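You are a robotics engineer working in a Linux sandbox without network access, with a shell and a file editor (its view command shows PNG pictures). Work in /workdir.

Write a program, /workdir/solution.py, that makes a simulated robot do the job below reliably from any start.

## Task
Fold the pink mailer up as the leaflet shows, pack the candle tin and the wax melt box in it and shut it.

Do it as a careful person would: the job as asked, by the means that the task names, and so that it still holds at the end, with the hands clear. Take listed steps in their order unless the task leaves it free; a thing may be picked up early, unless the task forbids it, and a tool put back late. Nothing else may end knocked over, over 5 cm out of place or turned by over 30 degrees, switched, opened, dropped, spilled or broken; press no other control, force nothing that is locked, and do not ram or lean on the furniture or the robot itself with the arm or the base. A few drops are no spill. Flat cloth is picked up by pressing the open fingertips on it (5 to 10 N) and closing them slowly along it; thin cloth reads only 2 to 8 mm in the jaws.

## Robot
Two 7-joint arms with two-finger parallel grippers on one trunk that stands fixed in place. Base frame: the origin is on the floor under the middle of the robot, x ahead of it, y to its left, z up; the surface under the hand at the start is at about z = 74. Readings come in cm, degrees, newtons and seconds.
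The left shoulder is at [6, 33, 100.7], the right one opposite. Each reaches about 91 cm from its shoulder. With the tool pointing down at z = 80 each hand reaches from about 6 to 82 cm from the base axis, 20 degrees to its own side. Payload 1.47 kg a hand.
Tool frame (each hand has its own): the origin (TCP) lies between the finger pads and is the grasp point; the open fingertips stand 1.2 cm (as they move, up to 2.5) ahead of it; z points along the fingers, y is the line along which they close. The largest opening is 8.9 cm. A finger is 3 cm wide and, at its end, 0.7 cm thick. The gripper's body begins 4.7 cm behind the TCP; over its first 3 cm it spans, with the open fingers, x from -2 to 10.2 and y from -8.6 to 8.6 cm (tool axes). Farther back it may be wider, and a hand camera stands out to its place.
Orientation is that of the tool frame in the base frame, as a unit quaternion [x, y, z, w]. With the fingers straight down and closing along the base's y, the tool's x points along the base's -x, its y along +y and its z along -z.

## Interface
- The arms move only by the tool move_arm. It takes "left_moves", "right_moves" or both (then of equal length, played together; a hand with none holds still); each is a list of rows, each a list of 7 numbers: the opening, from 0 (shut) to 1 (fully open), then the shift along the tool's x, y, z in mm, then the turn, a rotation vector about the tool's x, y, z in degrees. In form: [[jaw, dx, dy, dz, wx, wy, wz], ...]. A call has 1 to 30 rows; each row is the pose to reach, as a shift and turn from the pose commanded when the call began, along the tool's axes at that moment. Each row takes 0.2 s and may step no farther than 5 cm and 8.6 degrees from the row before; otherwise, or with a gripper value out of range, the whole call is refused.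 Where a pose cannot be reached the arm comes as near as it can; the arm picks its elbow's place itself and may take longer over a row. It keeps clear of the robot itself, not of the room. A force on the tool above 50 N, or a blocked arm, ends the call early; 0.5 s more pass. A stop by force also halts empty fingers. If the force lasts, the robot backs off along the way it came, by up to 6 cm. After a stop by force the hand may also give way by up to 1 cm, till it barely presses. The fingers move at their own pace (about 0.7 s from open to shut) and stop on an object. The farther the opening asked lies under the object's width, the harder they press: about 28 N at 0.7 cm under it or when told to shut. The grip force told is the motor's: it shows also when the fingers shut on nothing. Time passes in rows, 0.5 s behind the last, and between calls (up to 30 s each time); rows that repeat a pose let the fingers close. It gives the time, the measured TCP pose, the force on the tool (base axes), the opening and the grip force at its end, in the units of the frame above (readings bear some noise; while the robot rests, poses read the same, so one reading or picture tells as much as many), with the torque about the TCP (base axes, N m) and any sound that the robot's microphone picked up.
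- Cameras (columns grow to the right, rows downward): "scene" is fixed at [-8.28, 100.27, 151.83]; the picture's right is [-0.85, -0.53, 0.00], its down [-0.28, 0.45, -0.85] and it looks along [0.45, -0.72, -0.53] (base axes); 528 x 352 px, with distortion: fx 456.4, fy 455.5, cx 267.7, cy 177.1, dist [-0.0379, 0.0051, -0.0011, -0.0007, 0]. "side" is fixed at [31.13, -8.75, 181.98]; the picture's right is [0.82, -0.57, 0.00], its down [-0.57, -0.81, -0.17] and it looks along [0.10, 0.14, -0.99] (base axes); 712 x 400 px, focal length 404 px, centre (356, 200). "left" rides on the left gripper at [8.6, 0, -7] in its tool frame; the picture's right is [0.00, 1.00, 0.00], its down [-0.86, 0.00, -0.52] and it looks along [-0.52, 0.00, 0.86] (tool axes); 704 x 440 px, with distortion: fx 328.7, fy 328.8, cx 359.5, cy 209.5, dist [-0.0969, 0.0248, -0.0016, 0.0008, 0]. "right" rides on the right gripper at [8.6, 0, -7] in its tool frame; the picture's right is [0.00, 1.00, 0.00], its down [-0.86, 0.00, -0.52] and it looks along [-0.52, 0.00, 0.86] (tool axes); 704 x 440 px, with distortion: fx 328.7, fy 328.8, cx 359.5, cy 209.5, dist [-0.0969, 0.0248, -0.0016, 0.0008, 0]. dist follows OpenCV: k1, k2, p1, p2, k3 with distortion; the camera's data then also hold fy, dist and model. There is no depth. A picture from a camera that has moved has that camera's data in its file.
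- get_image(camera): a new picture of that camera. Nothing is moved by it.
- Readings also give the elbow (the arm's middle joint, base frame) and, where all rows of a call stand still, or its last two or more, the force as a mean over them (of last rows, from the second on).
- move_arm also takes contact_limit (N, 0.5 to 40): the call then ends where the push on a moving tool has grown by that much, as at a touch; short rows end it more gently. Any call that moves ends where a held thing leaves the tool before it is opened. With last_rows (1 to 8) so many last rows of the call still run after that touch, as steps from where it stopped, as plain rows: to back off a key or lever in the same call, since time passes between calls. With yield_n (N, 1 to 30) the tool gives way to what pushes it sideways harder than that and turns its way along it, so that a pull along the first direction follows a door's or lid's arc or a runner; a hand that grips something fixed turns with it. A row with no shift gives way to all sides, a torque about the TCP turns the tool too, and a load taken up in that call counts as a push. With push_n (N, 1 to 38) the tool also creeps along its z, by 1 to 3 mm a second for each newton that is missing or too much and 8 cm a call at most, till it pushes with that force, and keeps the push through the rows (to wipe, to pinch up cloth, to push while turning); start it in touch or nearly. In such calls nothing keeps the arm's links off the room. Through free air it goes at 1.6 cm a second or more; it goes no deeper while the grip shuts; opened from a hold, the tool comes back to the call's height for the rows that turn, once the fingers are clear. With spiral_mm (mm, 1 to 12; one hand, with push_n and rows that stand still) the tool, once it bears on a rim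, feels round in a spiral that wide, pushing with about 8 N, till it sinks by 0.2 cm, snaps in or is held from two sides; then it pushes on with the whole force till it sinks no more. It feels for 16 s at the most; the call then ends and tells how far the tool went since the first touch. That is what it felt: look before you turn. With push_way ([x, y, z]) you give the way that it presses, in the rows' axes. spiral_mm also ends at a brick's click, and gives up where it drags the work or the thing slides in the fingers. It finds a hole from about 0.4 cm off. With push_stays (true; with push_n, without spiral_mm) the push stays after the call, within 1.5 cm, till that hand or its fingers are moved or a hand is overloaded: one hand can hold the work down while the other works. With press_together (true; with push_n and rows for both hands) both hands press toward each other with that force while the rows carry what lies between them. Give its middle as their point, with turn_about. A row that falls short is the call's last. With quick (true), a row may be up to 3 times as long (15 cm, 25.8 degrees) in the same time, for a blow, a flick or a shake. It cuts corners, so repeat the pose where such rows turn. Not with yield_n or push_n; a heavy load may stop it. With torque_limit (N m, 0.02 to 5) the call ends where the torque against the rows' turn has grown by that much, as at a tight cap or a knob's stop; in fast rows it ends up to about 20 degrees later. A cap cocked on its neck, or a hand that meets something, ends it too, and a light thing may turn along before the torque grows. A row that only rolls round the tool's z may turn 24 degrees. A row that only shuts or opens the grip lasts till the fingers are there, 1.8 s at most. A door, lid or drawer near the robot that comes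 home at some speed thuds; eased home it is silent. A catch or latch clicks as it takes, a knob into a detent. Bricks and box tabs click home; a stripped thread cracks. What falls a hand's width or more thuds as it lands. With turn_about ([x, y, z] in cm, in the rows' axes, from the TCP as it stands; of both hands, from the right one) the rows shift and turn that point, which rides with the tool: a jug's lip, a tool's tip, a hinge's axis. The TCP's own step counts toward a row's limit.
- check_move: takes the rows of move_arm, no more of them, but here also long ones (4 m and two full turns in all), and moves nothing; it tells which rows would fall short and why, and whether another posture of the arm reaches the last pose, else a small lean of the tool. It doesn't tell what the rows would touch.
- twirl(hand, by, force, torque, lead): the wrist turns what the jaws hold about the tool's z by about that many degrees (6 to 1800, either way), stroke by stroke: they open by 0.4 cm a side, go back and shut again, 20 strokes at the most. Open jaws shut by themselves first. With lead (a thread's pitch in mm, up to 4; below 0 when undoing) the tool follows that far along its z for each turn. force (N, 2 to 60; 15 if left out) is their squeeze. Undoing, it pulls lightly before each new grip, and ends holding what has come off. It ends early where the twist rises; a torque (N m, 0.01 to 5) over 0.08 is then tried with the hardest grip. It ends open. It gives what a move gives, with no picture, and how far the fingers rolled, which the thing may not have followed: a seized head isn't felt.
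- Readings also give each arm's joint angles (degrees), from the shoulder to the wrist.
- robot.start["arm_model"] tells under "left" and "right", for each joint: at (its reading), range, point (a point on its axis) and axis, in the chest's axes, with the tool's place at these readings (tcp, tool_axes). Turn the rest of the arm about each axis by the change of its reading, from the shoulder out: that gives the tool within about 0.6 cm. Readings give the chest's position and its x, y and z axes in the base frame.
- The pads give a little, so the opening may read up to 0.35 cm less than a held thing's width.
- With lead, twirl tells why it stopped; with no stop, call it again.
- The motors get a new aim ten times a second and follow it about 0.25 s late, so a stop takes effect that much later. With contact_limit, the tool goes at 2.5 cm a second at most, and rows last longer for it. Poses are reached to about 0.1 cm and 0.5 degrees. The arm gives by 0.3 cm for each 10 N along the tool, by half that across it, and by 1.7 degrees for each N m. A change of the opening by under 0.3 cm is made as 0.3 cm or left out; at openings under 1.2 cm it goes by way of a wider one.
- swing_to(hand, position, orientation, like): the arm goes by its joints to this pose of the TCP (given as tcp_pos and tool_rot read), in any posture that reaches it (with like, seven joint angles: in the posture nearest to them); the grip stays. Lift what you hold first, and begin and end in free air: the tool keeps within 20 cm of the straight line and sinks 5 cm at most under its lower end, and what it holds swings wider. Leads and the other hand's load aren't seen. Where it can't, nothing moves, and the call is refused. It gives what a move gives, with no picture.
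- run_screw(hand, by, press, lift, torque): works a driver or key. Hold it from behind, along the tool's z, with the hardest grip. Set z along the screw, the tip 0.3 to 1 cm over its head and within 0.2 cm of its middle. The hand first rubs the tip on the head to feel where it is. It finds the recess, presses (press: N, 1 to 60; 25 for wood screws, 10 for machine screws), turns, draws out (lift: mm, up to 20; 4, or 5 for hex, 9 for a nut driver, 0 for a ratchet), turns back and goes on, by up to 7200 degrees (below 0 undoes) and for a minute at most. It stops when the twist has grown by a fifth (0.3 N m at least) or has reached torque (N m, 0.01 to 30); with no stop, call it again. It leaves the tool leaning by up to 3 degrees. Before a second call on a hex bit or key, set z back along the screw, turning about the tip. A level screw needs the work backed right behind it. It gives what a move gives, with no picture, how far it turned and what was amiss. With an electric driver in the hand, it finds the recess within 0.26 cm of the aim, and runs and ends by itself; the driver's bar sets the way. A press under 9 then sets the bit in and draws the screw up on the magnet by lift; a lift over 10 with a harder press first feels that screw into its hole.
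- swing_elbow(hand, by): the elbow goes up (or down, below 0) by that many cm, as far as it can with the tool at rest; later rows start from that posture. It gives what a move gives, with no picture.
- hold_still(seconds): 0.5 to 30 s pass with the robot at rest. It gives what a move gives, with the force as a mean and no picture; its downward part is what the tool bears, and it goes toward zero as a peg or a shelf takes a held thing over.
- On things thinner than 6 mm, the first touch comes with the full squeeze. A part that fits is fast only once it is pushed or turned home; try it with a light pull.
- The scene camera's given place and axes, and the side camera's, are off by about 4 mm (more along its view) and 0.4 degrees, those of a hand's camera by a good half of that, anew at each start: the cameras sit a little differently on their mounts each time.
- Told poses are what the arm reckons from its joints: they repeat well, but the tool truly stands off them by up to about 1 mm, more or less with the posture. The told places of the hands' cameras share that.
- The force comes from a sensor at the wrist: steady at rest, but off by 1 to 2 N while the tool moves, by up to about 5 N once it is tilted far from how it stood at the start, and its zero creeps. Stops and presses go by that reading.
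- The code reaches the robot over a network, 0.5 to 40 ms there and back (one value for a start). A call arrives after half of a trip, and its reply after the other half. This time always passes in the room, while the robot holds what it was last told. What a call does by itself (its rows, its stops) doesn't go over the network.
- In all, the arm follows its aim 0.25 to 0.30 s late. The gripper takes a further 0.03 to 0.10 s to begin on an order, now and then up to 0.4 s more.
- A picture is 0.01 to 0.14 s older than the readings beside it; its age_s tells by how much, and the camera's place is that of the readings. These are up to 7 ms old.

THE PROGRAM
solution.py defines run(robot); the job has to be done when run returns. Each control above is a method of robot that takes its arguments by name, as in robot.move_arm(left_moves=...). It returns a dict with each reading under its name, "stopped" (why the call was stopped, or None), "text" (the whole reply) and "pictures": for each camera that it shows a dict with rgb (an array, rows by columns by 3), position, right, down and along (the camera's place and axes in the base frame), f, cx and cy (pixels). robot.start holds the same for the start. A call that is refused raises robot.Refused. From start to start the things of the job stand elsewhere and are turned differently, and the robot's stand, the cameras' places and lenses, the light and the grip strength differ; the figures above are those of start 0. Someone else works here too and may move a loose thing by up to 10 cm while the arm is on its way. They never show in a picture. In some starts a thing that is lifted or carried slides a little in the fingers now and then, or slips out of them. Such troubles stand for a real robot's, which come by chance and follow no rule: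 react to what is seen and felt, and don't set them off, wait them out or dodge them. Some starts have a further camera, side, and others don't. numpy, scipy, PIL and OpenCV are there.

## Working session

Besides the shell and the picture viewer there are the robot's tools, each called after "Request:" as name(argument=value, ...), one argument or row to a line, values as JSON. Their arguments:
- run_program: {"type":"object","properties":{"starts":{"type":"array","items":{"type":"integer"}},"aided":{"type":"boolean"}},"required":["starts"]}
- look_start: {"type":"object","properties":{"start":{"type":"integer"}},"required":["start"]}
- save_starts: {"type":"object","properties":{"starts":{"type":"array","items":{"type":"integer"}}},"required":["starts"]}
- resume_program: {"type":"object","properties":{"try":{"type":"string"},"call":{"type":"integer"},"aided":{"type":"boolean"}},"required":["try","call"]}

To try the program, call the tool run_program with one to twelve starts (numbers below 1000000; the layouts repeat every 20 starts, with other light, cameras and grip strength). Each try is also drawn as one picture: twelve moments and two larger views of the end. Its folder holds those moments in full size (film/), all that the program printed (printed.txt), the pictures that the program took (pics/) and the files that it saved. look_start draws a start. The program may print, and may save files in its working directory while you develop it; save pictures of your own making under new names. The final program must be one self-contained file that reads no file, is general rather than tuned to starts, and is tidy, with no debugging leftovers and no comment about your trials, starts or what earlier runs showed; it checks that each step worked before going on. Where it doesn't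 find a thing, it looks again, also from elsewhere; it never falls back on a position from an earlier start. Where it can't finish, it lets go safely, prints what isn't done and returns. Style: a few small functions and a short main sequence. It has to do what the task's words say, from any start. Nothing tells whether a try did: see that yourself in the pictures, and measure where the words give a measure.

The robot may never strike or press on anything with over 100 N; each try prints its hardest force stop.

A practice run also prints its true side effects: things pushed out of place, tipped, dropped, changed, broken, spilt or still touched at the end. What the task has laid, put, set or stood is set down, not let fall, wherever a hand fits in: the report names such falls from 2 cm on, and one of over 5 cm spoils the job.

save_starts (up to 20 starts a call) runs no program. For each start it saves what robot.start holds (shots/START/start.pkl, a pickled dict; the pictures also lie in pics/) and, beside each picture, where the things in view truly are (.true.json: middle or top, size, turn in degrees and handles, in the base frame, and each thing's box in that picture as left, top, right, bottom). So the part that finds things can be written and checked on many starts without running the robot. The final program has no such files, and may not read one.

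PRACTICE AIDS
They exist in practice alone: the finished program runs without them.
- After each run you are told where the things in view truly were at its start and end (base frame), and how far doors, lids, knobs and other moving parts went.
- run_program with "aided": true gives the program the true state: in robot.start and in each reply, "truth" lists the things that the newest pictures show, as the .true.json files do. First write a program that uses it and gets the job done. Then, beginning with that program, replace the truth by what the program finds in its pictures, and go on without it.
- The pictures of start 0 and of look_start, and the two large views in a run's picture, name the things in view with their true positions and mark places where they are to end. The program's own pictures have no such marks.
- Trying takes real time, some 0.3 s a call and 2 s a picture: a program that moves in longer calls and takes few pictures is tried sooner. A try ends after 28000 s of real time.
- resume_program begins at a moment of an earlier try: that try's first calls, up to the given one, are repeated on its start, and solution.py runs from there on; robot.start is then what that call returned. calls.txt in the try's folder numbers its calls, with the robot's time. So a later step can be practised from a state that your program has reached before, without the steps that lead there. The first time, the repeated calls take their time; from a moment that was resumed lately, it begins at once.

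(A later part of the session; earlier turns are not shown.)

```bash
cd /workdir; cat dev/lib3.py; cat dev/stages.py; cat dev/mk.sh; ls dev; cat dev/tv.py; cat dev/shots.py
```

```text
def near_yaw(h, p, yaw, period):
    """The turn of the hand, of those a period apart, that lies nearest to camera-toward-robot within the wrist's range."""
    s = SIDE[h]; low = s * np.degrees(np.arctan2(p[1] - 33 * s, p[0] - 6)) + 25
    return s * (low + (s * yaw - low) % period)
def carry(b, h, p, yaw, width, off, pitch, M, u, v):
    R = rot(Z, yaw) @ T(0, -pitch); P = np.array([*p[:2], 74.0]) + rot(Z, yaw) @ [-off, 0, 0.45 + 1.55 * np.sin(np.radians(pitch))]
    q = at(P, R, width / 8.88); wide = min(1.0, (width + 2.2) / 8.88); grip = (width - 0.6) / 8.88
    b.move(**{h: [(q[0] + 16 * Z, R, wide), (q[0] + 3 * Z, R, wide), (q[0], R, wide), STAY, (None, None, grip), STAY]}); print('grip', b.last[h + '_opening'], b.last[h + '_grasp_force'], b.force(h))
    G = M(u - off, v, 0.3) + (q[0][2] - 74) * Z; Q = M.R @ T(0, -pitch); G = G + (Q @ R.T @ ((q[0] - P) * [1, 1, 0]))
    b.move(**{h: [(q[0] + 11 * Z, R, grip), STAY, STAY]}); print('weight', b.force(h))
    b.move(**{h: [(G + 11 * Z - 4 * M.R @ X + (q[0] - G) @ (M.R @ Y) * (M.R @ Y), Q, grip), (G + 11 * Z - 1.5 * M.R @ X, Q, grip), (G + 8 * Z, Q, grip), (G + 0.7 * Z, Q, grip), STAY]}); print(b.force(h))
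    b.move(**{h: (G - 0.8 * Z, Q, grip)}, contact_limit=4, step=0.2); print('set', b.cmd[h][0] - G)
    b.move(**{h: [(None, None, (width + 0.6) / 8.88), STAY, (b.cmd[h][0] + 10 * Z, None, None)]})
def shove(b, h, M, u, v0, v1):
    R = M.R @ T(0, -18, 15); q = lambda v, z: at(M(u, v - 4.5, z), R, 0.0)
    b.move(**{h: [q(v0 - 0.6, 11), STAY, STAY, q(v0 - 0.6, 1.4), q(v0, 1.4)]})
    b.move(**{h: [q(v1, 1.4), STAY, q(v1 - 0.8, 1.5), q(v1 - 0.8, 12)]}, step=1.0)
def brace(b, h, M):
    """Two fingertips press on a side wall's top."""
    s = SIDE[h]; R = M.R @ T(270 * s, 0, 20 * s); q = at(M(-2.2, 8.85 * s, 7.5), R, 0.4, x=-1.55)
    b.move(**{h: [(q[0] + 5 * Z + 4 * s * M.R @ Y, R, 0.4), (q[0] + 0.7 * Z, R, 0.4), STAY]})
    p, d = bear(b, h, 14, 2.0); print('brace', p - q[0], d)
    b.move(**{h: [(p + d, None, None)] * 2}); print(b.force(h))
def lid_ray(M, a): return M.R @ ray(90 - a)
def lid_hinge(M, wall=88): return M(5.65, 0, 0.15) + 6.9 * lid_ray(M, wall - 90)
def twist_tuck(b, h, M, lid=-1, tuck=2):
    s = SIDE[h]; K = lid_hinge(M) + 10.96 * lid_ray(M, lid)
    R = M.R @ rot(Y, -lid - tuck) @ T(270 * s, 0, 60 * s); P = K + 3.2 * lid_ray(M, lid + tuck) + 5.0 * s * M.R @ Y
    g = (at(P, R, 0.0)[0], R, 0.0); z = R @ Z
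    b.move(**{h: [(g[0] - 9 * z, R, 0.5), (g[0], R, 0.5), STAY, g, STAY]}); print('tuck grip', b.last[h + '_opening'], b.last[h + '_grasp_force'], b.force(h))
    b.move(**{h: [turned(g, K, -M.R @ Y, a) for a in np.linspace(0, 100, 14)] + [STAY] * 3}); print(b.force(h)); wait(b, 2)
    q = turned(g, K, -M.R @ Y, 55)
    b.move(**{h: [turned(g, K, -M.R @ Y, a) for a in np.linspace(100, 55, 7)] + [(None, None, 0.3), STAY, (q[0] - 9 * q[1] @ Z, None, None)]})
def wing(b, h, M, lid=-1, top=160):
    s = SIDE[h]; out = s * M.R @ Y; fwd = lid_ray(M, lid + 90); H = lid_hinge(M) + 7.0 * lid_ray(M, lid) + 8.2 * out; R = M.R @ T(270 * s, 0, 55 * s); r = 4.4
    def pose(a, off=0.0):
        c, n = np.cos(np.radians(a)), np.sin(np.radians(a)); N = c * fwd - n * out
        j = (r * np.sin(np.radians(max(a, 90))) + np.interp(a, [90, 125], [1.4, 0.3])) / 8.88
        return touch(H + r * (c * out + n * fwd) - (0.15 + off) * N, N, R, j, -s, -1.55)
    q = pose(0, 1.0)
    b.move(**{h: [(q[0] + 7 * out + 5 * Z, R, q[2]), q] + [pose(a) for a in np.linspace(0, top, 17)] + [STAY]}); print('wing', b.force(h), b.last[h + '_opening'], b.last[h + '_grasp_force'])
    wait(b, 6); angles(b, 'W', (h,)); q = pose(90, 0.5)
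    b.move(**{h: [pose(a) for a in np.linspace(top, 100, 5)] + [q, (q[0] + 8 * out + 3 * Z, R, q[2])]})
def shut(b, h, M, tuck=52):
    C = lid_hinge(M); d = lambda a: lid_ray(M, a); s = SIDE[h]; path = np.array([(0, tuck, 3.5, 0), (12, tuck + 6, 3.5, 0), (25, 68, 3.5, 0), (35, 78, 3.5, 0), (42, 90, 3.5, 5), (48, 103, 3.4, 12), (53, 110, 3.2, 18), (61, 111, 3.0, 25), (67, 109, 2.9, 28)])
    def pose(t):
        th, ps, r, lean = [np.interp(t, range(len(path)), c) for c in path.T]; K = C + 10.96 * d(th); R = M.R @ T(270 * s, -lean)
        B = K + r * d(th + ps) + 0.15 * d(th + ps - 90); back = -d(90 + lean); n = d(th - 90)
        w = 5.0 if t <= 4 else ((K - B) @ n + 0.15) / (back @ n)
        return at(B, R, w / 8.88, -s)
    q = pose(0)
    b.move(**{h: [(q[0] + 7 * Z, q[1], q[2]), (q[0] + 1 * Z, q[1], q[2])]})
    for a, z in ((0, 3), (3, 4), (4, 6), (6, 8)):
        b.move(**{h: [pose(t) for t in np.arange(a, z + 0.01, 0.34 - 0.09)] + [STAY]}); angles(b, f'L{z}', (h, 'scene')); print(b.last[h + '_opening'], b.last[h + '_grasp_force'])
    def press(th):
        R = M.R @ T(270 * s, -np.interp(th, [67, 80], [28, 0])); j = 0.75
        return touch(C + 7.3 * d(th) + 0.15 * d(th - 90), d(th + 90), R, j, s)
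    b.move(**{h: [press(th) for th in np.linspace(68, 89, 12)] + [STAY]}); angles(b, 'L89', (h, 'scene'))
    b.move(**{h: [press(92)] * 3}); wait(b, 8); angles(b, 'L92', (h, 'scene'))
    b.move(**{h: [press(88), press(84), (press(84)[0] + 10 * Z, None, None)]}, step=1.5)
EDGE = {42.1: 25, 40.6: 30}
def prised(b, name, h, where, L, yaw):
    for _ in range(3):
        M = locate(b)
        if prise(b, h, sub(M, *where), L, yaw): return
    raise Short(name)
def s0(b):
    M = locate(b); b.edge = edge = EDGE.get(round(M.o[0], 1), 20); G = Frame(np.clip(41, edge + 6.5, edge + 10.3), 10, 0)
    home(b, 'right', M, -180, (7, 16, 14)); home(b, 'left', M, 180, (7, 14, 14))
    M = drag(b, M, G)
    home(b, 'left', M, 270, (8, 10, 14)); home(b, 'right', M, -90, (-10, 8, 14))
    hold(b, 'left', M(2.5, 5.5, 0.3), M.R @ T(270, 30, 0), 18); front_wall(b, M); lift(b, 'left'); M = locate(b, 'FW')
def s1(b):
    M = locate(b); G = Frame(min(41.3, getattr(b, 'edge', 25) + 16.5), 9, 0)
    home(b, 'left', M, 180, (7, 14, 14)); home(b, 'right', M, -180, (7, 16, 14)); M = drag(b, M, G)
    if M.o[0] < 39:
        home(b, 'left', M, 180, (8, 36, 22)); prised(b, 'LI', 'right', (0, 16.91, -90), 6.74, 270)
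        home(b, 'right', G, -180, (-4, 42, 28)); home(b, "left", M, 180, (4, 0, 16))
    else:
        home(b, 'right', G, -180, (-4, 42, 28)); home(b, "left", M, 180, (0, 16, 14)); prised(b, 'LI', "left", (0, 16.91, -90), 6.74, 270)
    prised(b, 'RI', 'left', (0, -16.91, 90), 6.74, 90)
def s2(b):
    M = locate(b); home(b, 'left', M, 90, (12, 2, 16)); home(b, 'right', M, -180, (2, 26, 18)); log = []
    for _ in range(7):
        M = locate(b, cams=('scene', 'left')); th = b.ang['tuck flap']; log.append(th)
        if th > 28: break
        prise(b, 'left', sub(M, 23.51, 0, 180), 6.24, 270, th if th > 3 else 0, 45 if th > 3 else 26, 3)
    print('tuck', log); seize(b, 'left', sub(M, 23.51, 0, 180), 6.24, 270, th - 2); M = locate(b)
    hold(b, 'right', M(2.5, -14.5, 0.3), M.R @ T(180, 0, -30)); back_wall(b, M); lift(b, 'right'); b.move(left=(M(2, 24, 29), None, None)); M = locate(b, 'BW')
def s3(b):
    M = locate(b, 's3')
    for h, o in (('left', 'right'), ('right', 'left')):
        s = SIDE[h]; home(b, h, M, 90 * s); home(b, o, M, 90 * s, (-1, 20, 20))
        hold(b, o, M(0, -4.5 * s, 0.3), M.R @ T(90 * s, 0, -12 * s))
        ear(b, h, M, 1, 77); ear(b, h, M, -1, 80); lift(b, o, 12); M = locate(b)
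def se(b):
    M = locate(b, 's3')
    for h, o in (('left', 'right'),):
        s = SIDE[h]; home(b, h, M, 90 * s); home(b, o, M, 90 * s, (-1, 20, 20))
        hold(b, o, M(0, -4.5 * s, 0.3), M.R @ T(90 * s, 0, -12 * s))
        ear(b, h, M, 1, 71, 160); ear(b, h, M, -1, 76, 160); lift(b, o, 12); M = locate(b)
def s4(b):
    M = locate(b, 's4'); home(b, 'right', M, 0); home(b, 'left', M, 270, (-1, 14, 16))
    hold(b, 'left', M(0, 5.5, 0.3), M.R @ T(270, 0, 12))
    side_wall(b, 'right', M, other='left', walls=(b.ang['front wall'], b.ang['back wall'])); lift(b, 'left', 8)
def s5(b):
    M = locate(b, 's5'); home(b, 'left', M, 0)
    side_wall(b, 'left', M); let_go(b, 'left'); let_go(b, 'right'); home(b, 'left', M, 0, (-4, 12, 22)); home(b, 'right', M, 0, (-4, 12, 22)); M = locate(b, 'side', ('left', 'right'))
def s6(b):
    M = locate(b, 's6'); home(b, 'left', M, 0, (-4, 26, 20)); home(b, 'right', M, 0, (-4, 24, 16)); G = truth(b, ('scene', 'right')); t, w = G['candle tin'], G['wax melt box']
    carry(b, 'right', t['centre'], near_yaw('right', t['centre'], 0, 1), 5.4, 0, 18, M, 2.3, 0.3); shove(b, 'right', M, 2.3, 0.3, 4.9)
    b.move(right=(M(-5, -24, 16), None, None))
    carry(b, 'right', w['centre'], near_yaw('right', w['centre'], w['yaw'], 180), 4.6, 2.0, 5, M, 0.3, -0.6)
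    G = truth(b, ('right',)); M = locate(b, 'packed'); print([M.inv(np.array(G[n]['centre'])) for n in ('candle tin', 'wax melt box')])
    b.move(right=(M(-5, -24, 18), None, None))
def s7(b):
    M = locate(b, 's7'); home(b, 'left', M, 270); brace(b, 'left', M); home(b, 'right', M, -270, (0, 24, 24))
    twist_tuck(b, 'right', M); M = locate(b, 'tuck'); wing(b, 'right', M); lift(b, 'left', 4); b.move(left=(M(-2, 24, 20), None, None)); M = locate(b, 'wing')
def s8(b):
    M = locate(b, 's8'); home(b, 'right', M, -270); brace(b, 'right', M); home(b, 'left', M, 270); wing(b, 'left', M); M = locate(b, 'wing')
def s9(b):
    M = locate(b, 's9'); home(b, 'left', M, 270, (0, 16, 30)); shut(b, 'left', M, b.ang['tuck flap']); M = locate(b, 'shut', ('scene', 'left'))
    lift(b, 'right', 8); wait(b, 10); M = locate(b, 'end', ('scene', 'left'))
def run(robot):
    b = Bot(robot)
    try:
        for s in STAGES: globals()['s' + s](b); print('== stage', s, 'ends at call', b.n)
    except Short as e: print('SHORT', e)
STAGES = '012'
cd /workdir; (cat dev/lib0.py dev/lib1.py dev/lib2.py dev/lib3.py; if [ -n "$1" ]; then cat dev/stages.py; echo "STAGES = '$1'"; else cat dev/e1.py; fi) > solution.py
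dry.py
dry2.py
e1.py
fake.py
geo.py
kin.py
lib0.py
lib1.py
lib2.py
lib3.py
mk.sh
shots.py
stages.py
tv.py
vis.py
import sys, time; sys.path.insert(0, '/workdir/dev')
from shots import start, things
import shots, vis
exec(open('/workdir/src/a_arms.py').read() + open('/workdir/src/b_eyes.py').read())
np.set_printoptions(precision=2, suppress=True, linewidth=160)
def overlay(v, state):
    im = v.camera['rgb'].copy(); m = v.silhouette(shape(state))
    im[v.pink] = (im[v.pink] * 0.7 + np.array([70, 0, 30])).astype(np.uint8)
    cv2.drawContours(im, cv2.findContours(m, cv2.RETR_LIST, cv2.CHAIN_APPROX_NONE)[0], -1, (0, 255, 255), 1)
    return im
import pickle, json, glob, numpy as np
def start(n): return pickle.load(open(f'/workdir/shots/{n}/start.pkl', 'rb'))
def things(n):
    T = {}
    for f in glob.glob(f'/workdir/shots/{n}/**/*.true.json', recursive=True):
        for t in json.load(open(f))['things']: T[t['name'].replace('pink mailer ', '')] = t
    return T
def blank(T):
    m = T['pink mailer']; c = np.array(m['centre'][:2]); ys = []
    for n, t in T.items():
        if n.endswith('inner wall') or n.endswith('outer wall') or n.endswith('wall top'): d = (np.array(t['pivot'][:2]) - c) * (1 if n[0] == 'l' else -1); ys.append(np.degrees(np.arctan2(d[1], d[0])) - 90)
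    return np.array([*c, np.mean(ys + [m['yaw'] + 90])])
```

```bash
cd /workdir; cat dev/lib0.py; cat dev/fake.py; cat dev/vis.py; cat solution.py | tail -30
```

```text
import numpy as np, cv2, json, time
from scipy.spatial.transform import Rotation as Rot
np.set_printoptions(precision=2, suppress=True, linewidth=160)
DOWN = np.diag([-1.0, 1.0, -1.0])
X, Y, Z = np.eye(3)
HANDS = ('left', 'right')
def rot(axis, deg): return Rot.from_rotvec(np.asarray(axis, float) * np.radians(deg)).as_matrix()
def ang(A, B): return np.degrees(Rot.from_matrix(A.T @ B).magnitude())
def T(yaw, tu=0.0, tv=0.0):
    """tool down with camera yaw; hand leans toward +u by tu and toward +v by tv"""
    return rot(Y, tu) @ rot(X, -tv) @ rot(Z, yaw) @ DOWN
def tiplen(j): return float(np.interp(j, [0, .125, .25, .375, .5, .625, .75, .875, 1], [2.44, 2.5, 2.51, 2.46, 2.36, 2.21, 2.0, 1.68, 1.22]))
def at(P, R, j, side=0, back=0.0, out=0.0, x=0.0):
    return (np.asarray(P) - R @ np.array([x, side * (j * 4.44 + out), tiplen(j) - back]), R, j)
class Frame:
    def __init__(s, x, y, yaw, z=74.0): s.o = np.array([x, y, z], float); s.R = rot(Z, yaw); s.yaw = yaw
    def __call__(s, u, v, h=0.0): return s.o + s.R @ np.array([u, v, h], float)
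    def inv(s, P): return s.R.T @ (P - s.o)
class Short(Exception): pass
class Bot:
    def __init__(s, robot):
        s.r = robot; s.last = robot.start; s.cmd = {}; s.jaw = {}; s.n = 0; s.watch = False; s.heard = ''; s.pushed = set(); s.log = open('log.txt', 'w')
        for h in HANDS:
            s.cmd[h] = s.pose(h); s.jaw[h] = min(1.0, max(0.0, s.last[h + '_opening'] / 8.88))
    def pose(s, h): return np.array(s.last[h + '_tcp_pos'], float), Rot.from_quat(s.last[h + '_tool_rot']).as_matrix()
    def force(s, h): return np.array(s.last.get(h + '_mean force', s.last[h + '_force']))
    def call(s, name, **kw):
        r = getattr(s.r, name)(**kw); s.n += 1
        if 'time' in r and name != 'check_move': s.last = r
        s.heard += ''.join(l for l in r['text'].split('\n') if l.startswith('heard'))
        odd = [l for l in r['text'].split('\n') if not l.startswith(('time', 'left_', 'right_', 'chest', 'left joints', 'right joints', 'taken', 'hardest press', 'stops so far'))]
        if odd and not (len(odd) == 1 and ('as much as was asked' in odd[0] or 'held thing' in odd[0] and not s.watch)): print('  #', s.n, ' | '.join(odd).replace('the force on the tool changed by as much as was asked; the commanded pose now lies on the row\'s line, as far along as the tool got', 'touch').replace("the commanded pose is now the measured one", "")[:200])
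        if name != 'get_image':
            s.log.write(f'{s.n} {name} t={s.last["time"]} {odd}\n' + ''.join(f'   {h} p={s.pose(h)[0]} F={s.force(h)} open={s.last[h+"_opening"]} g={s.last[h+"_grasp_force"]} q={np.round(s.last[h+"_joint angles"]).astype(int)} e={s.last.get(h+"_elbow")}\n' for h in HANDS)); s.log.flush()
        return r
    def move(s, step=4.5, turn=8.3, watch=False, **kw):
        s.watch = watch
        paths = {h: kw.pop(h) for h in HANDS if h in kw}
        paths = {h: (w if isinstance(w, list) else [w]) for h, w in paths.items() if w is not None}
        N = max(len(w) for w in paths.values())
        dense = {h: [] for h in paths}; cur = {h: (*s.cmd[h], s.jaw[h]) for h in paths}
        for i in range(N):
            nxt = {}; n = 1
            for h, w in paths.items():
                t = w[min(i, len(w) - 1)]; c = cur[h]
                nxt[h] = (c[0] if t[0] is None else np.array(t[0], float), c[1] if t[1] is None else t[1], c[2] if t[2] is None else t[2])
                n = max(n, np.ceil(np.linalg.norm(nxt[h][0] - c[0]) / step - 1e-6), np.ceil(ang(c[1], nxt[h][1]) / turn - 1e-6))
            for h in paths:
                c, t = cur[h], nxt[h]; rv = Rot.from_matrix(c[1].T @ t[1]).as_rotvec()
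                for k in range(1, int(n) + 1):
                    u = k / n
                    dense[h].append((c[0] + u * (t[0] - c[0]), c[1] @ Rot.from_rotvec(u * rv).as_matrix(), c[2] + u * (t[2] - c[2])))
            cur = nxt
        M = len(next(iter(dense.values()))); a = 0; s.slipped = False
        while a < M:
            args = {}
            for h in dense:
                p0, R0 = s.cmd[h]
                args[h + '_moves'] = [[float(np.clip(j,0,1)), *map(float, 10 * R0.T @ (p - p0)), *map(float, np.degrees(Rot.from_matrix(R0.T @ R).as_rotvec()))] for p, R, j in dense[h][a:a + 30]]
            s.call('move_arm', **args, **kw); why = s.last['stopped']
            for h in dense:
                p, R, j = dense[h][a:a + 30][-1]; s.jaw[h] = j; q, Q = s.pose(h)
                e, re, f = np.linalg.norm(q - p), ang(R, Q), np.linalg.norm(s.force(h))
                free = f < 2.5 and (e > 0.15 or re > 0.7)
                loose = 'push_n' in kw or h in s.pushed
                s.cmd[h] = (q, Q) if why or free or loose else (p, R)
                if 'push_n' in kw: s.pushed.add(h)
                elif f < 2.5 or why: s.pushed.discard(h)
                if not why and (e > 1.0 + 0.1 * f or re > 4) and not loose:
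                    s.show(); raise Short(f'{h} err {q-p} {re:.1f}')
            if why:
                for h in HANDS: s.cmd[h] = s.pose(h)
            if why and 'held thing' in why and not watch:
                import re as _re
                k = a + int(_re.search(r'row (\d+)', s.last['text']).group(1)) - 1
                for h in dense: s.jaw[h] = dense[h][k][2]
                return s.move(step=step, turn=turn, **{h: dense[h][k:] for h in dense}, **kw)
            if why: break
            a += 30
        return s.last['stopped']
    def show(s, tag=''):
        for h in HANDS:
            p, R = s.pose(h)
            print(f'{tag} t={s.last["time"]} {h} p={p} F={s.force(h)} open={s.last[h+"_opening"]} g={s.last[h+"_grasp_force"]} q={np.round(s.last[h+"_joint angles"]).astype(int)}')
    def pic(s, cam):
        s.lastpic = s.call('get_image', camera=cam)
        return s.lastpic['pictures'][cam]
STAY = (None, None, None)
def truth(b, cams=('side',)):
    T = {}
    for c in cams:
        b.pic(c)
        for t in b.lastpic.get('truth', []): T[t['name'].replace('pink mailer ', '')] = t
    return T
def angles(b, tag='', cams=('side',), all=False):
    T = truth(b, cams); m = T.get('pink mailer', {})
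    short = lambda n: ''.join(w[0] for w in n.split()).upper() if n != 'lid' else 'lid'
    print(f'[{b.n}]', tag, f't={b.last["time"]}', m.get('centre'), m.get('yaw'), m.get('tilt'), ' '.join(f'{short(n)}={t["now"]:.1f}' for n, t in sorted(T.items()) if 'now' in t and (all or abs(t['now']) > 0.7)), 'FL', b.force('left'), 'FR', b.force('right'))
    return T
def point(b, h, side=0):
    p, R = b.pose(h); j = b.last[h + '_opening'] / 8.88
    return p + R @ np.array([0, side * j * 4.44, tiplen(j)])
def roll(b, **by):
    n = int(np.ceil(max(abs(v) for v in by.values()) / 23.5))
    b.call('move_arm', **{h + '_moves': [[b.jaw[h], 0, 0, 0, 0, 0, -a * k / n] for k in range(1, n + 1)] for h, a in by.items()})
    for h, a in by.items(): b.cmd[h] = (b.cmd[h][0], b.cmd[h][1] @ rot(Z, -a))
def hold(b, h, P, R, n=15):
    b.move(**{h: at(P - [0, 0, 1.0], R, 0.0)}, contact_limit=5, step=0.25)
    b.move(**{h: [STAY] * 3}, push_n=n, push_stays=True, push_way=list(R.T @ -Z))
"""Offline stand-in for the robot: IK reach check and hand-hand clearance."""
import sys, pickle, numpy as np
sys.path.insert(0, '/workdir/dev')
from scipy.spatial.transform import Rotation as Rot
from kin import Arm
import geo
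import os; VERB = os.environ.get('V')
class Fake:
    class Refused(Exception): pass
    def __init__(s, start=19):
        S = pickle.load(open(f'/workdir/shots/{start}/start.pkl', 'rb')); s.start = S; s.t = 0.0; s.n = 0; s.clouds = None; s.skip = ('tip', 'fin')
        s.arm = {h: Arm(h) for h in ('left', 'right')}; s.q = {h: np.radians(S[h + '_joint angles']) for h in s.arm}
        s.cmd = {h: (np.array(S[h + '_tcp_pos'], float), Rot.from_quat(S[h + '_tool_rot']).as_matrix(), 1.0) for h in s.arm}; s.tag = ''
    def reply(s, stopped=None):
        r = {'time': round(s.t, 1), 'stopped': stopped, 'text': ''}
        for h, (p, R, j) in s.cmd.items():
            r.update({h + '_tcp_pos': p, h + '_tool_rot': Rot.from_matrix(R).as_quat(), h + '_force': [0, 0, 0], h + '_moment': [0, 0, 0], h + '_opening': max(0.3, j * 8.88), h + '_grasp_force': 20, h + '_joint angles': np.degrees(s.q[h])})
        return r
    def hold_still(s, seconds): s.t += seconds; return s.reply()
    def swing_to(s, hand, position, orientation, like):
        s.cmd[hand] = (np.array(position), Rot.from_quat(orientation).as_matrix(), s.cmd[hand][2]); s.t += 2.5
        s.q[hand], e = s.arm[hand].ik(*s.cmd[hand][:2], np.radians(like), 80)
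        if e > 0.1: print('   ! swing', s.tag, hand, e)
        return s.reply()
    def move_arm(s, **kw):
        s.n += 1; c0 = dict(s.cmd); rows = {h: kw[h + '_moves'] for h in s.arm if h + '_moves' in kw}; N = len(next(iter(rows.values()))); s.t += 0.2 * N + 0.5
        worst = {h: (0, 0) for h in rows}; lim = {h: (99, 0) for h in rows}; near = (99,); nearm = (99,)
        for i in range(N):
            for h in rows:
                r = rows[h][i]; p0, R0, _ = c0[h]; a = s.arm[h]
                s.cmd[h] = (p0 + R0 @ np.array(r[1:4]) / 10, R0 @ Rot.from_rotvec(np.radians(r[4:])).as_matrix(), r[0])
                s.q[h], e = a.ik(*s.cmd[h][:2], s.q[h], 25); worst[h] = max(worst[h], (e, i))
                m = np.degrees(np.minimum(s.q[h] - a.lim[:, 0], a.lim[:, 1] - s.q[h])); lim[h] = min(lim[h], (m.min(), int(m.argmin()) + 1))
            if i % 2 == 0 or i == N - 1:
                if np.linalg.norm(s.cmd['left'][0] - s.cmd['right'][0]) < 45:
                    near = min(near, geo.dist(s.cmd['left'], {'o': np.vstack(list(geo.hand_pts(s.cmd['right']).values()))[::3]})[0][:2])
                for h in rows:
                    if s.clouds is not None: nearm = min(nearm, geo.dist(s.cmd[h], s.clouds, s.skip)[0])
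        msg = [f'{h} UNREACH {e:.1f}@{i}' for h, (e, i) in worst.items() if e > 0.1] + [f'{h} j{j} margin {m:.0f}' for h, (m, j) in lim.items() if m < 6]
        if near[0] < 4: msg.append(f'hands {near[0]:.1f} {near[1]}')
        if nearm[0] < 1.0: msg.append(f'card {nearm[0]:.1f} {nearm[1:]}')
        if VERB: msg.append(' '.join(str(np.degrees(s.q[h]).round().astype(int)) for h in rows))
        if msg: print(f'   !{s.n} {s.tag} t={s.t:.0f}', '; '.join(msg))
        if 'contact_limit' in kw: s.cmd = {h: ((c0[h][0] + s.cmd[h][0]) / 2, *s.cmd[h][1:]) for h in c0}
        return s.reply('touch' if 'contact_limit' in kw else None)
import numpy as np, cv2, json, glob
from PIL import Image
def load(path):
    c=json.load(open(path.replace('.png','.json'))); c['rgb']=np.array(Image.open(path).convert('RGB')); return c
def project(c,P):
    d=np.asarray(P,float)-np.array(c['position']); z=d@np.array(c['along']); x=d@np.array(c['right'])/z; y=d@np.array(c['down'])/z
    k=c.get('dist')
    if k is not None:
        r2=np.minimum(x*x+y*y,3.0); g=1+k[0]*r2+k[1]*r2*r2
        x,y=x*g+2*k[2]*x*y+k[3]*(r2+2*x*x), y*g+k[2]*(r2+2*y*y)+2*k[3]*x*y
    return np.stack([c['cx']+c['f']*x, c['cy']+c.get('fy',c['f'])*y],-1), z
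def ortho(c,o,yaw,z,ur,vr,res):
    a=np.radians(yaw); eu=np.array([np.cos(a),np.sin(a),0]); ev=np.array([-np.sin(a),np.cos(a),0])
    u=np.arange(ur[1],ur[0],-res); v=np.arange(vr[1],vr[0],-res)
    P=np.array([o[0],o[1],z])+u[:,None,None]*eu+v[None,:,None]*ev
    px,zz=project(c,P); px=px.astype(np.float32); px[zz<0]=-1
    return cv2.remap(c['rgb'],px[...,0],px[...,1],cv2.INTER_CUBIC)
def grid(ims,n,scale=1):
    ims=[np.array(Image.open(i).convert('RGB')) if isinstance(i,str) else i for i in ims]
    h=max(i.shape[0] for i in ims); w=max(i.shape[1] for i in ims)
    ims=[np.pad(i,((0,h-i.shape[0]),(0,w-i.shape[1]),(0,0))) for i in ims]
    while len(ims)%n: ims.append(np.zeros_like(ims[0]))
    g=np.vstack([np.hstack(ims[r:r+n]) for r in range(0,len(ims),n)])
    if scale!=1: g=cv2.resize(g,None,fx=scale,fy=scale,interpolation=cv2.INTER_AREA if scale<1 else cv2.INTER_CUBIC)
    return g
def save(g,p='/workdir/v/a.png'): Image.fromarray(g).save(p)
        """Lowers the hand onto what is under it. Gives the touch pose and the shift that presses with force."""
        if not self.feel(hand, -reach * Z, 5):
            raise Trouble(f'nothing under the {hand} hand')
        touch, before = self.pose[hand], self.force(hand)[2]
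        self.go(hand, *[touch.by(-0.6 * Z)] * 3)
        f = self.force(hand)
        depth = 0.6 + (force - f[2]) / np.clip((f[2] - before) / 0.6, 10, 30)
        aside = f * [1, 1, 0] / max(f[2], 5) * force / 16
        return touch, aside * min(1, 0.5 / (np.linalg.norm(aside) + 1e-9)) - depth * Z

    def press(self, hand, force):
        touch, shift = self.bear(hand, force)
        self.go(hand, *[touch.by(shift)] * 2)


import pickle
def azimuth(hand, point):
    return np.degrees(np.arctan2(point[1] - 33 * SIDE[hand], point[0] - 6))
def lookout(M, hand, yaw):
    s, F = SIDE[hand], Frame(np.clip(M.x, 37, 47), np.clip(M.y, 5, 16), np.clip(M.yaw, -10, 10))
    return Pose(F(-2, 20 * s, 26), F.R @ tool(yaw * s, 0, 12 * s), OPEN)
def run(robot):
    a = Arms(robot); T = {t['name']: t for t in robot.start['truth']}; m = T['pink mailer']; M = Frame(*m['centre'][:2], m['yaw'] + 90); P = []
    for h, s in SIDE.items():
        g = lookout(M, h, 30); az = azimuth(h, g.p)
        a.swing(h, g, [-s * az, 5, 0, 120, 0, 60, 30 - s * az - 180]); print(a.last['time'], a.joints(h))
    for yaw in (30, 150, 270):
        a.move({h: [lookout(M, h, yaw)] for h in SIDE}); print(a.last['time'], a.joints('left'), a.joints('right'))
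        P += [(h, a.picture(h)) for h in SIDE]
    pickle.dump(P, open('views.pkl', 'wb'))
```

```bash
cd /workdir; ls runs | tail -30; ls runs/053_start19 runs/053_start19/pics | head -120; cat runs/053_start19/printed.txt | cut -c1-260
```

```text
033_start19
034_start19
035_start19
036_start19
037_start19
038_start19
039_start19
040_start19
041_start16
041_start19
042_start16
043_start16
043_start19
044_start19
045_start16
045_start19
046_start19
047_start19
048_start16
049_start19
050_start19
051_start19
052_start19
053_start19
054_start1
054_start11
054_start15
054_start17
054_start18
054_start3
runs/053_start19:
calls.txt
film
film.png
log.txt
pics
printed.txt
solution.py

runs/053_start19/pics:
155_scene.json
155_scene.png
156_scene.json
156_scene.png
173_scene.json
173_scene.png
174_scene.json
174_scene.png
185_right.json
185_right.png
191_right.json
191_right.png
194_right.json
194_right.png
197_right.json
197_right.png
200_right.json
200_right.png
202_scene.json
202_scene.png
206_left.json
206_left.png
208_left.json
208_left.png
212_left.json
212_left.png
217_left.json
217_left.png
218_right.json
218_right.png
219_scene.json
219_scene.png
222_scene.json
222_scene.png
223_right.json
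223_right.png
239_right.json
239_right.png
240_scene.json
240_scene.png
242_scene.json
242_scene.png
254_scene.json
254_scene.png
257_right.json
257_right.png
261_scene.json
261_scene.png
262_scene.json
262_scene.png
271_left.json
271_left.png
273_scene.json
273_scene.png
274_scene.json
274_scene.png
278_left.json
278_left.png
279_scene.json
279_scene.png
281_left.json
281_left.png
282_scene.json
282_scene.png
284_left.json
284_left.png
285_scene.json
285_scene.png
287_left.json
287_left.png
288_scene.json
288_scene.png
290_left.json
290_left.png
291_scene.json
291_scene.png
294_left.json
294_left.png
295_scene.json
295_scene.png
297_scene.json
297_scene.png
298_left.json
298_left.png
301_scene.json
301_scene.png
302_left.json
302_left.png
[1] s3 t=271.4 [39.7, 8.8, 74.2] -90.0 0 BW=71.2 FW=76.3 LBE=77.7 LFE=78.8 lid=0.9 RBE=76.9 RFE=78.3 RIW=15.7 RWT=1.1 TF=1.6 FL [0.4 0.4 0.4] FR [-0.3  0.7 -0.2]
== stage e ends at call 16
[17] s4 t=316.3 [39.7, 8.8, 74.1] -90.0 0 BW=64.8 FW=69.7 LBE=88.3 LFE=90.3 LIW=17.6 LWT=-0.8 lid=0.8 RBE=76.8 RFE=78.3 FL [1.  1.  0.6] FR [-0.3  0.4  0. ]
[27] B t=343.2 [39.8, 8.8, 74.1] -90.0 0 BW=65.1 FW=69.7 LBE=88.3 LFE=90.3 lid=0.8 RBE=89.4 RFE=89.5 RIW=97.3 ROW=89.8 RWT=10.7 FL [-0.1  0.3 12.5] FR [-0.2  0.3  1.9]
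dz 0.015700986337861877 [ 0.   0.  -1.3] [0.28 0.77 6.8 ] [-0.03 -0.05  0.01]
[-0.45  1.17 10.46] [-0.1  -0.03  0.01] 1.73
[33] U t=351.3 [39.8, 8.9, 74.1] -90.0 0 LBE=90.6 LFE=95.2 LLW=-1.4 LWT=-0.8 lid=-1.0 RBE=89.5 RFE=89.5 RIW=98.5 ROW=89.4 RWT=9.1 FL [-0.45  1.17 10.46] FR [0.1  0.39 1.29]
[35] D t=355.2 [39.8, 8.9, 74.1] -90.0 0 BW=87.8 FW=91.3 LBE=91.0 LFE=95.6 LLW=-1.4 RBE=90.0 RFE=90.0 RIW=122.5 ROW=90.4 RWT=55.6 FL [-1.   0.9 11. ] FR [-3.  -2.9 14.7]
0.99 9.4
[ 0.47 -0.05  1.72] 0.91 7.6 [-4.69 -9.8  34.89]
[38] Q t=361.6 [39.8, 8.9, 74.1] -90.0 0 BW=88.2 FW=91.2 LBE=91.6 LFE=96.9 LLW=-1.4 RBE=89.5 RFE=89.6 RIW=110.2 ROW=89.9 RWT=69.8 FL [-1.2  0.4 11. ] FR [1.4 1.4 4.3]
  # 39 heard: click, click
[ 0.49 -0.01  1.53] 0.91 8.6 [-4.71 -9.71 36.01]
[41] Q t=368.1 [39.7, 8.8, 74.2] -90.0 0 BW=88.3 FW=91.1 LBE=91.5 LFE=96.9 LLW=-1.4 RBE=89.5 RFE=89.5 RIW=94.1 ROW=89.7 RWT=86.2 FL [-1.5  0.3 11.5] FR [ 1.2  3.5 -1. ]
== stage 4 ends at call 42
[43] s5 t=369.1 [39.7, 8.8, 74.2] -90.0 1 BW=88.3 FW=91.0 LBE=88.3 LFE=90.4 LLW=-1.4 lid=-1.0 RBE=89.5 RFE=89.5 RIW=94.1 ROW=89.7 RWT=86.2 FL [0.3 0.5 0.4] FR [ 0.1  0.3 -0.6]
[47] B t=383.4 [39.8, 8.8, 74.2] -90.0 1 FW=91.0 LBE=89.5 LFE=90.3 LIW=86.5 LLW=-1.4 LOW=89.6 LWT=23.1 RBE=89.5 RFE=89.5 RIW=94.2 ROW=89.7 RWT=86.2 FL [0.4 0.4 1.2] FR [ 0.2  0.2 -0.1]
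[49] D t=386.8 [39.7, 8.7, 74.2] -90.0 0 FW=91.0 LBE=90.0 LFE=90.0 LIW=121.3 LLW=-1.4 LOW=90.4 LWT=57.7 RBE=89.5 RFE=89.5 RIW=94.2 ROW=89.7 RWT=86.2 FL [-0.3  2.7 13.2] FR [-0.4 -1.4 -0.2]
0.96 7.4
  # 50 heard: click, click | stopped in row 21 (left hand): the force on the tool passed its limit at 53 N (the readings are from after the stop); 
[ 0.3  -0.74  1.33] 0.96 7.1 [ 4.99  1.06 34.5 ]
[52] Q t=392.3 [39.7, 9.1, 74.9] -89.0 3 BW=89.1 FW=90.9 LBE=89.5 LFE=89.5 LIW=88.6 LOW=89.6 LWT=91.8 RBE=90.0 RFE=90.0 RIW=94.2 ROW=90.3 RWT=86.1 FL [ 1.  -0.2 -5.2] FR [-1.1  1.   5.5]
[58] side t=400.6 [39.8, 8.8, 74.1] -90.0 0 LFE=89.5 LIW=88.8 LLW=-1.4 LOW=89.6 LWT=90.6 lid=-0.8 RFE=89.5 RIW=94.4 ROW=89.6 RWT=85.0 TF=1.1 FL [0.1 0.4 0.3] FR [ 0.2  0.6 -0.1]
== stage 5 ends at call 58
[59] s6 t=400.6 [39.8, 8.8, 74.1] -90.0 0 LFE=89.5 LIW=88.8 LLW=-1.4 LOW=89.6 LWT=90.6 lid=-0.8 RFE=89.5 RIW=94.4 ROW=89.6 RWT=85.0 TF=1.1 FL [0.1 0.4 0.3] FR [ 0.2  0.6 -0.1]
grip 5.41 16.2 [-0.42  0.44  1.68]
weight [-0.43  0.15 -0.39]
[ 0.   0.6 -0.8]
set [ 0.05  0.15 -0.05]
grip 4.64 21.1 [0.2  0.41 0.05]
weight [ 0.1  0.4 -0.1]
[ 0.3  0.6 -0.1]
set [ 0.02  0.04 -0.44]
[79] packed t=443.1 [39.8, 8.8, 74.1] -90.0 0 BW=89.3 FW=90.8 LFE=89.5 LIW=88.8 LWT=90.6 lid=-0.8 RBE=89.5 RIW=94.4 ROW=89.6 RWT=85.0 TF=1.1 FL [0.  0.  0.6] FR [ 0.3  0.4 -0.1]
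[array([2.4, 4.7, 1.6]), array([ 10.5, -26.9,   1. ])]
== stage 6 ends at call 80
[81] s7 t=444.9 [39.8, 8.8, 74.1] -90.0 0 LFE=89.5 LIW=88.8 LLW=-1.4 LOW=89.6 LWT=90.6 RBE=89.5 RIW=94.4 ROW=89.6 RWT=85.0 TF=1.1 FL [-0.2 -0.1  0.3] FR [ 0.1  0.5 -0.2]
brace [ 0.06  0.03 -0.13] [-0.22  0.03 -0.67]
[-1.7  0.2 12.9]
tuck grip 0.29 25.4 [ 0.14  1.02 -0.25]
[-1.41 -0.16  1.31]
[92] tuck t=471.9 [40.0, 8.8, 74.1] -90.0 0 BW=89.4 FW=90.6 LFE=89.8 LIW=88.9 LLW=-1.3 LOW=90.0 LWT=90.5 ROW=89.6 RWT=84.9 TF=57.0 FL [ 0.7  1.2 10.5] FR [ 0.1  0.4 -0.2]
wing [ 0.5  0.2 -0.4] 1.76 0.0
[95] W t=484.4 [37.4, 8.1, 74.2] -106.0 0 BW=91.1 FW=90.6 LFE=89.5 LIW=89.0 LLW=-1.2 LOW=89.6 LWT=90.4 lid=4.1 RBE=89.5 RLW=1.8 RWT=84.6 TF=55.4 FL [-0.96  0.33  6.93] FR [ 0.28  0.32 -0.21]
[99] wing t=488.8 [36.8, 8.0, 74.1] -110.0 0 BW=91.0 LFE=89.5 LLW=-1.2 LOW=89.6 LWT=90.4 lid=1.6 RBE=89.5 RIW=94.7 RLW=1.5 ROW=89.6 RWT=84.6 TF=55.4 FL [0.5 0.4 0.2] FR [ 0.3  0.6 -0.3]
== stage 7 ends at call 99
[100] s8 t=488.8 [36.8, 8.0, 74.1] -110.0 0 BW=91.0 LFE=89.5 LLW=-1.2 LOW=89.6 LWT=90.4 lid=1.6 RBE=89.5 RIW=94.7 RLW=1.5 ROW=89.6 RWT=84.6 TF=55.4 FL [0.5 0.4 0.2] FR [ 0.3  0.6 -0.3]
brace [-0.04  0.11 -0.16] [-0.15 -0.07 -0.94]
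[-2.1 -2.  15.2]
wing [0.6 2.  0. ] 1.79 0.4
[109] W t=511.1 [36.8, 8.1, 74.1] -109.0 0 LIW=89.3 LLW=159.5 LOW=89.6 LWT=90.2 lid=-2.9 RBE=90.0 RFE=90.0 RIW=94.8 RLW=0.8 ROW=90.3 RWT=84.5 TF=55.4 FL [0.55 1.48 0.15] FR [-1.53 -1.23 14.41]
[111] wing t=513.3 [36.8, 8.1, 74.1] -109.0 0 BW=89.6 FW=90.5 LLW=94.2 LWT=90.1 lid=-1.3 RBE=90.0 RFE=90.0 RIW=94.8 RLW=0.8 ROW=90.3 RWT=84.5 TF=55.4 FL [0.9 0.8 0.2] FR [-1.6 -1.9 15. ]
== stage 8 ends at call 111
[112] s9 t=513.3 [36.8, 8.1, 74.1] -109.0 0 BW=89.6 FW=90.5 LLW=94.2 LWT=90.1 lid=-1.3 RBE=90.0 RFE=90.0 RIW=94.8 RLW=0.8 ROW=90.3 RWT=84.5 TF=55.4 FL [0.9 0.8 0.2] FR [-1.6 -1.9 15. ]
[117] L3 t=521.9 [36.8, 8.2, 74.1] -109.0 0 BW=91.1 FW=90.5 LIW=89.4 LLW=94.1 LWT=90.0 lid=26.0 RBE=90.0 RIW=94.8 RLW=-28.8 ROW=90.3 RWT=84.5 TF=87.0 FL [1.5 1.  5.5] FR [-2.9 -0.8 14.4]
4.93 3.1
[120] L4 t=523.7 [36.8, 8.2, 74.1] -109.0 0 BW=91.0 FW=90.5 LIW=89.4 LLW=94.1 LWT=90.0 lid=33.9 RBE=90.0 RIW=94.8 RLW=-37.3 ROW=90.3 RWT=84.5 TF=96.5 FL [-0.5  0.2  6.5] FR [-2.5 -1.  14.3]
4.93 2.7
[123] L6 t=526.3 [36.8, 8.2, 74.1] -109.0 0 BW=89.1 FW=90.5 LIW=89.6 LLW=94.1 LWT=89.8 lid=50.1 RBE=89.9 RIW=94.8 RLW=-51.8 ROW=90.3 RWT=84.5 TF=108.8 FL [-2.1  0.8  8.1] FR [-2.5 -1.  13.6]
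4.03 4.9
[126] L8 t=528.9 [36.8, 8.2, 74.1] -109.0 0 FW=90.5 LFE=89.5 LIW=89.6 LLW=94.1 LWT=89.8 lid=66.4 RBE=89.8 RIW=94.8 RLW=-61.6 ROW=90.3 RWT=84.5 TF=106.5 FL [-2.9  1.2  6.2] FR [-1.8 -1.4 13.6]
3.87 4.2
[129] L89 t=532.1 [36.8, 8.2, 74.1] -109.0 0 FW=89.2 LFE=89.5 LLW=94.1 LWT=89.6 lid=85.9 RBE=89.9 RFE=89.9 RIW=94.8 RLW=-64.0 ROW=90.3 RWT=84.5 TF=93.4 FL [-0.1  0.4  4.2] FR [-1.6 -1.5 13.8]
[133] L92 t=541.9 [36.8, 8.2, 74.1] -109.0 0 FW=89.3 LFE=89.5 LLW=94.1 LWT=89.6 lid=90.0 RBE=89.9 RFE=89.9 RIW=94.8 RLW=-66.3 ROW=90.3 RWT=84.5 TF=89.6 FL [-0.48  0.12  3.38] FR [-1.35 -1.28 13.74]
[136] shut t=545.1 [36.8, 8.2, 74.1] -109.0 0 BW=90.4 FW=89.3 LLW=94.1 LWT=89.6 lid=90.0 RBE=89.8 RFE=89.8 RIW=94.8 RLW=-66.2 ROW=90.3 RWT=84.5 TF=89.6 FL [-0.3  0.2  0.3] FR [-1.  -1.6 14. ]
[140] end t=556.6 [36.8, 8.6, 76.2] -110.0 13 BW=90.4 FW=89.3 LLW=93.9 LWT=89.5 lid=89.8 RBE=89.5 RFE=89.5 RIW=94.9 RLW=-42.8 ROW=89.6 RWT=84.5 TF=89.8 FL [-0.38  0.33  0.25] FR [ 0.05  0.11 -0.22]
== stage 9 ends at call 140
```

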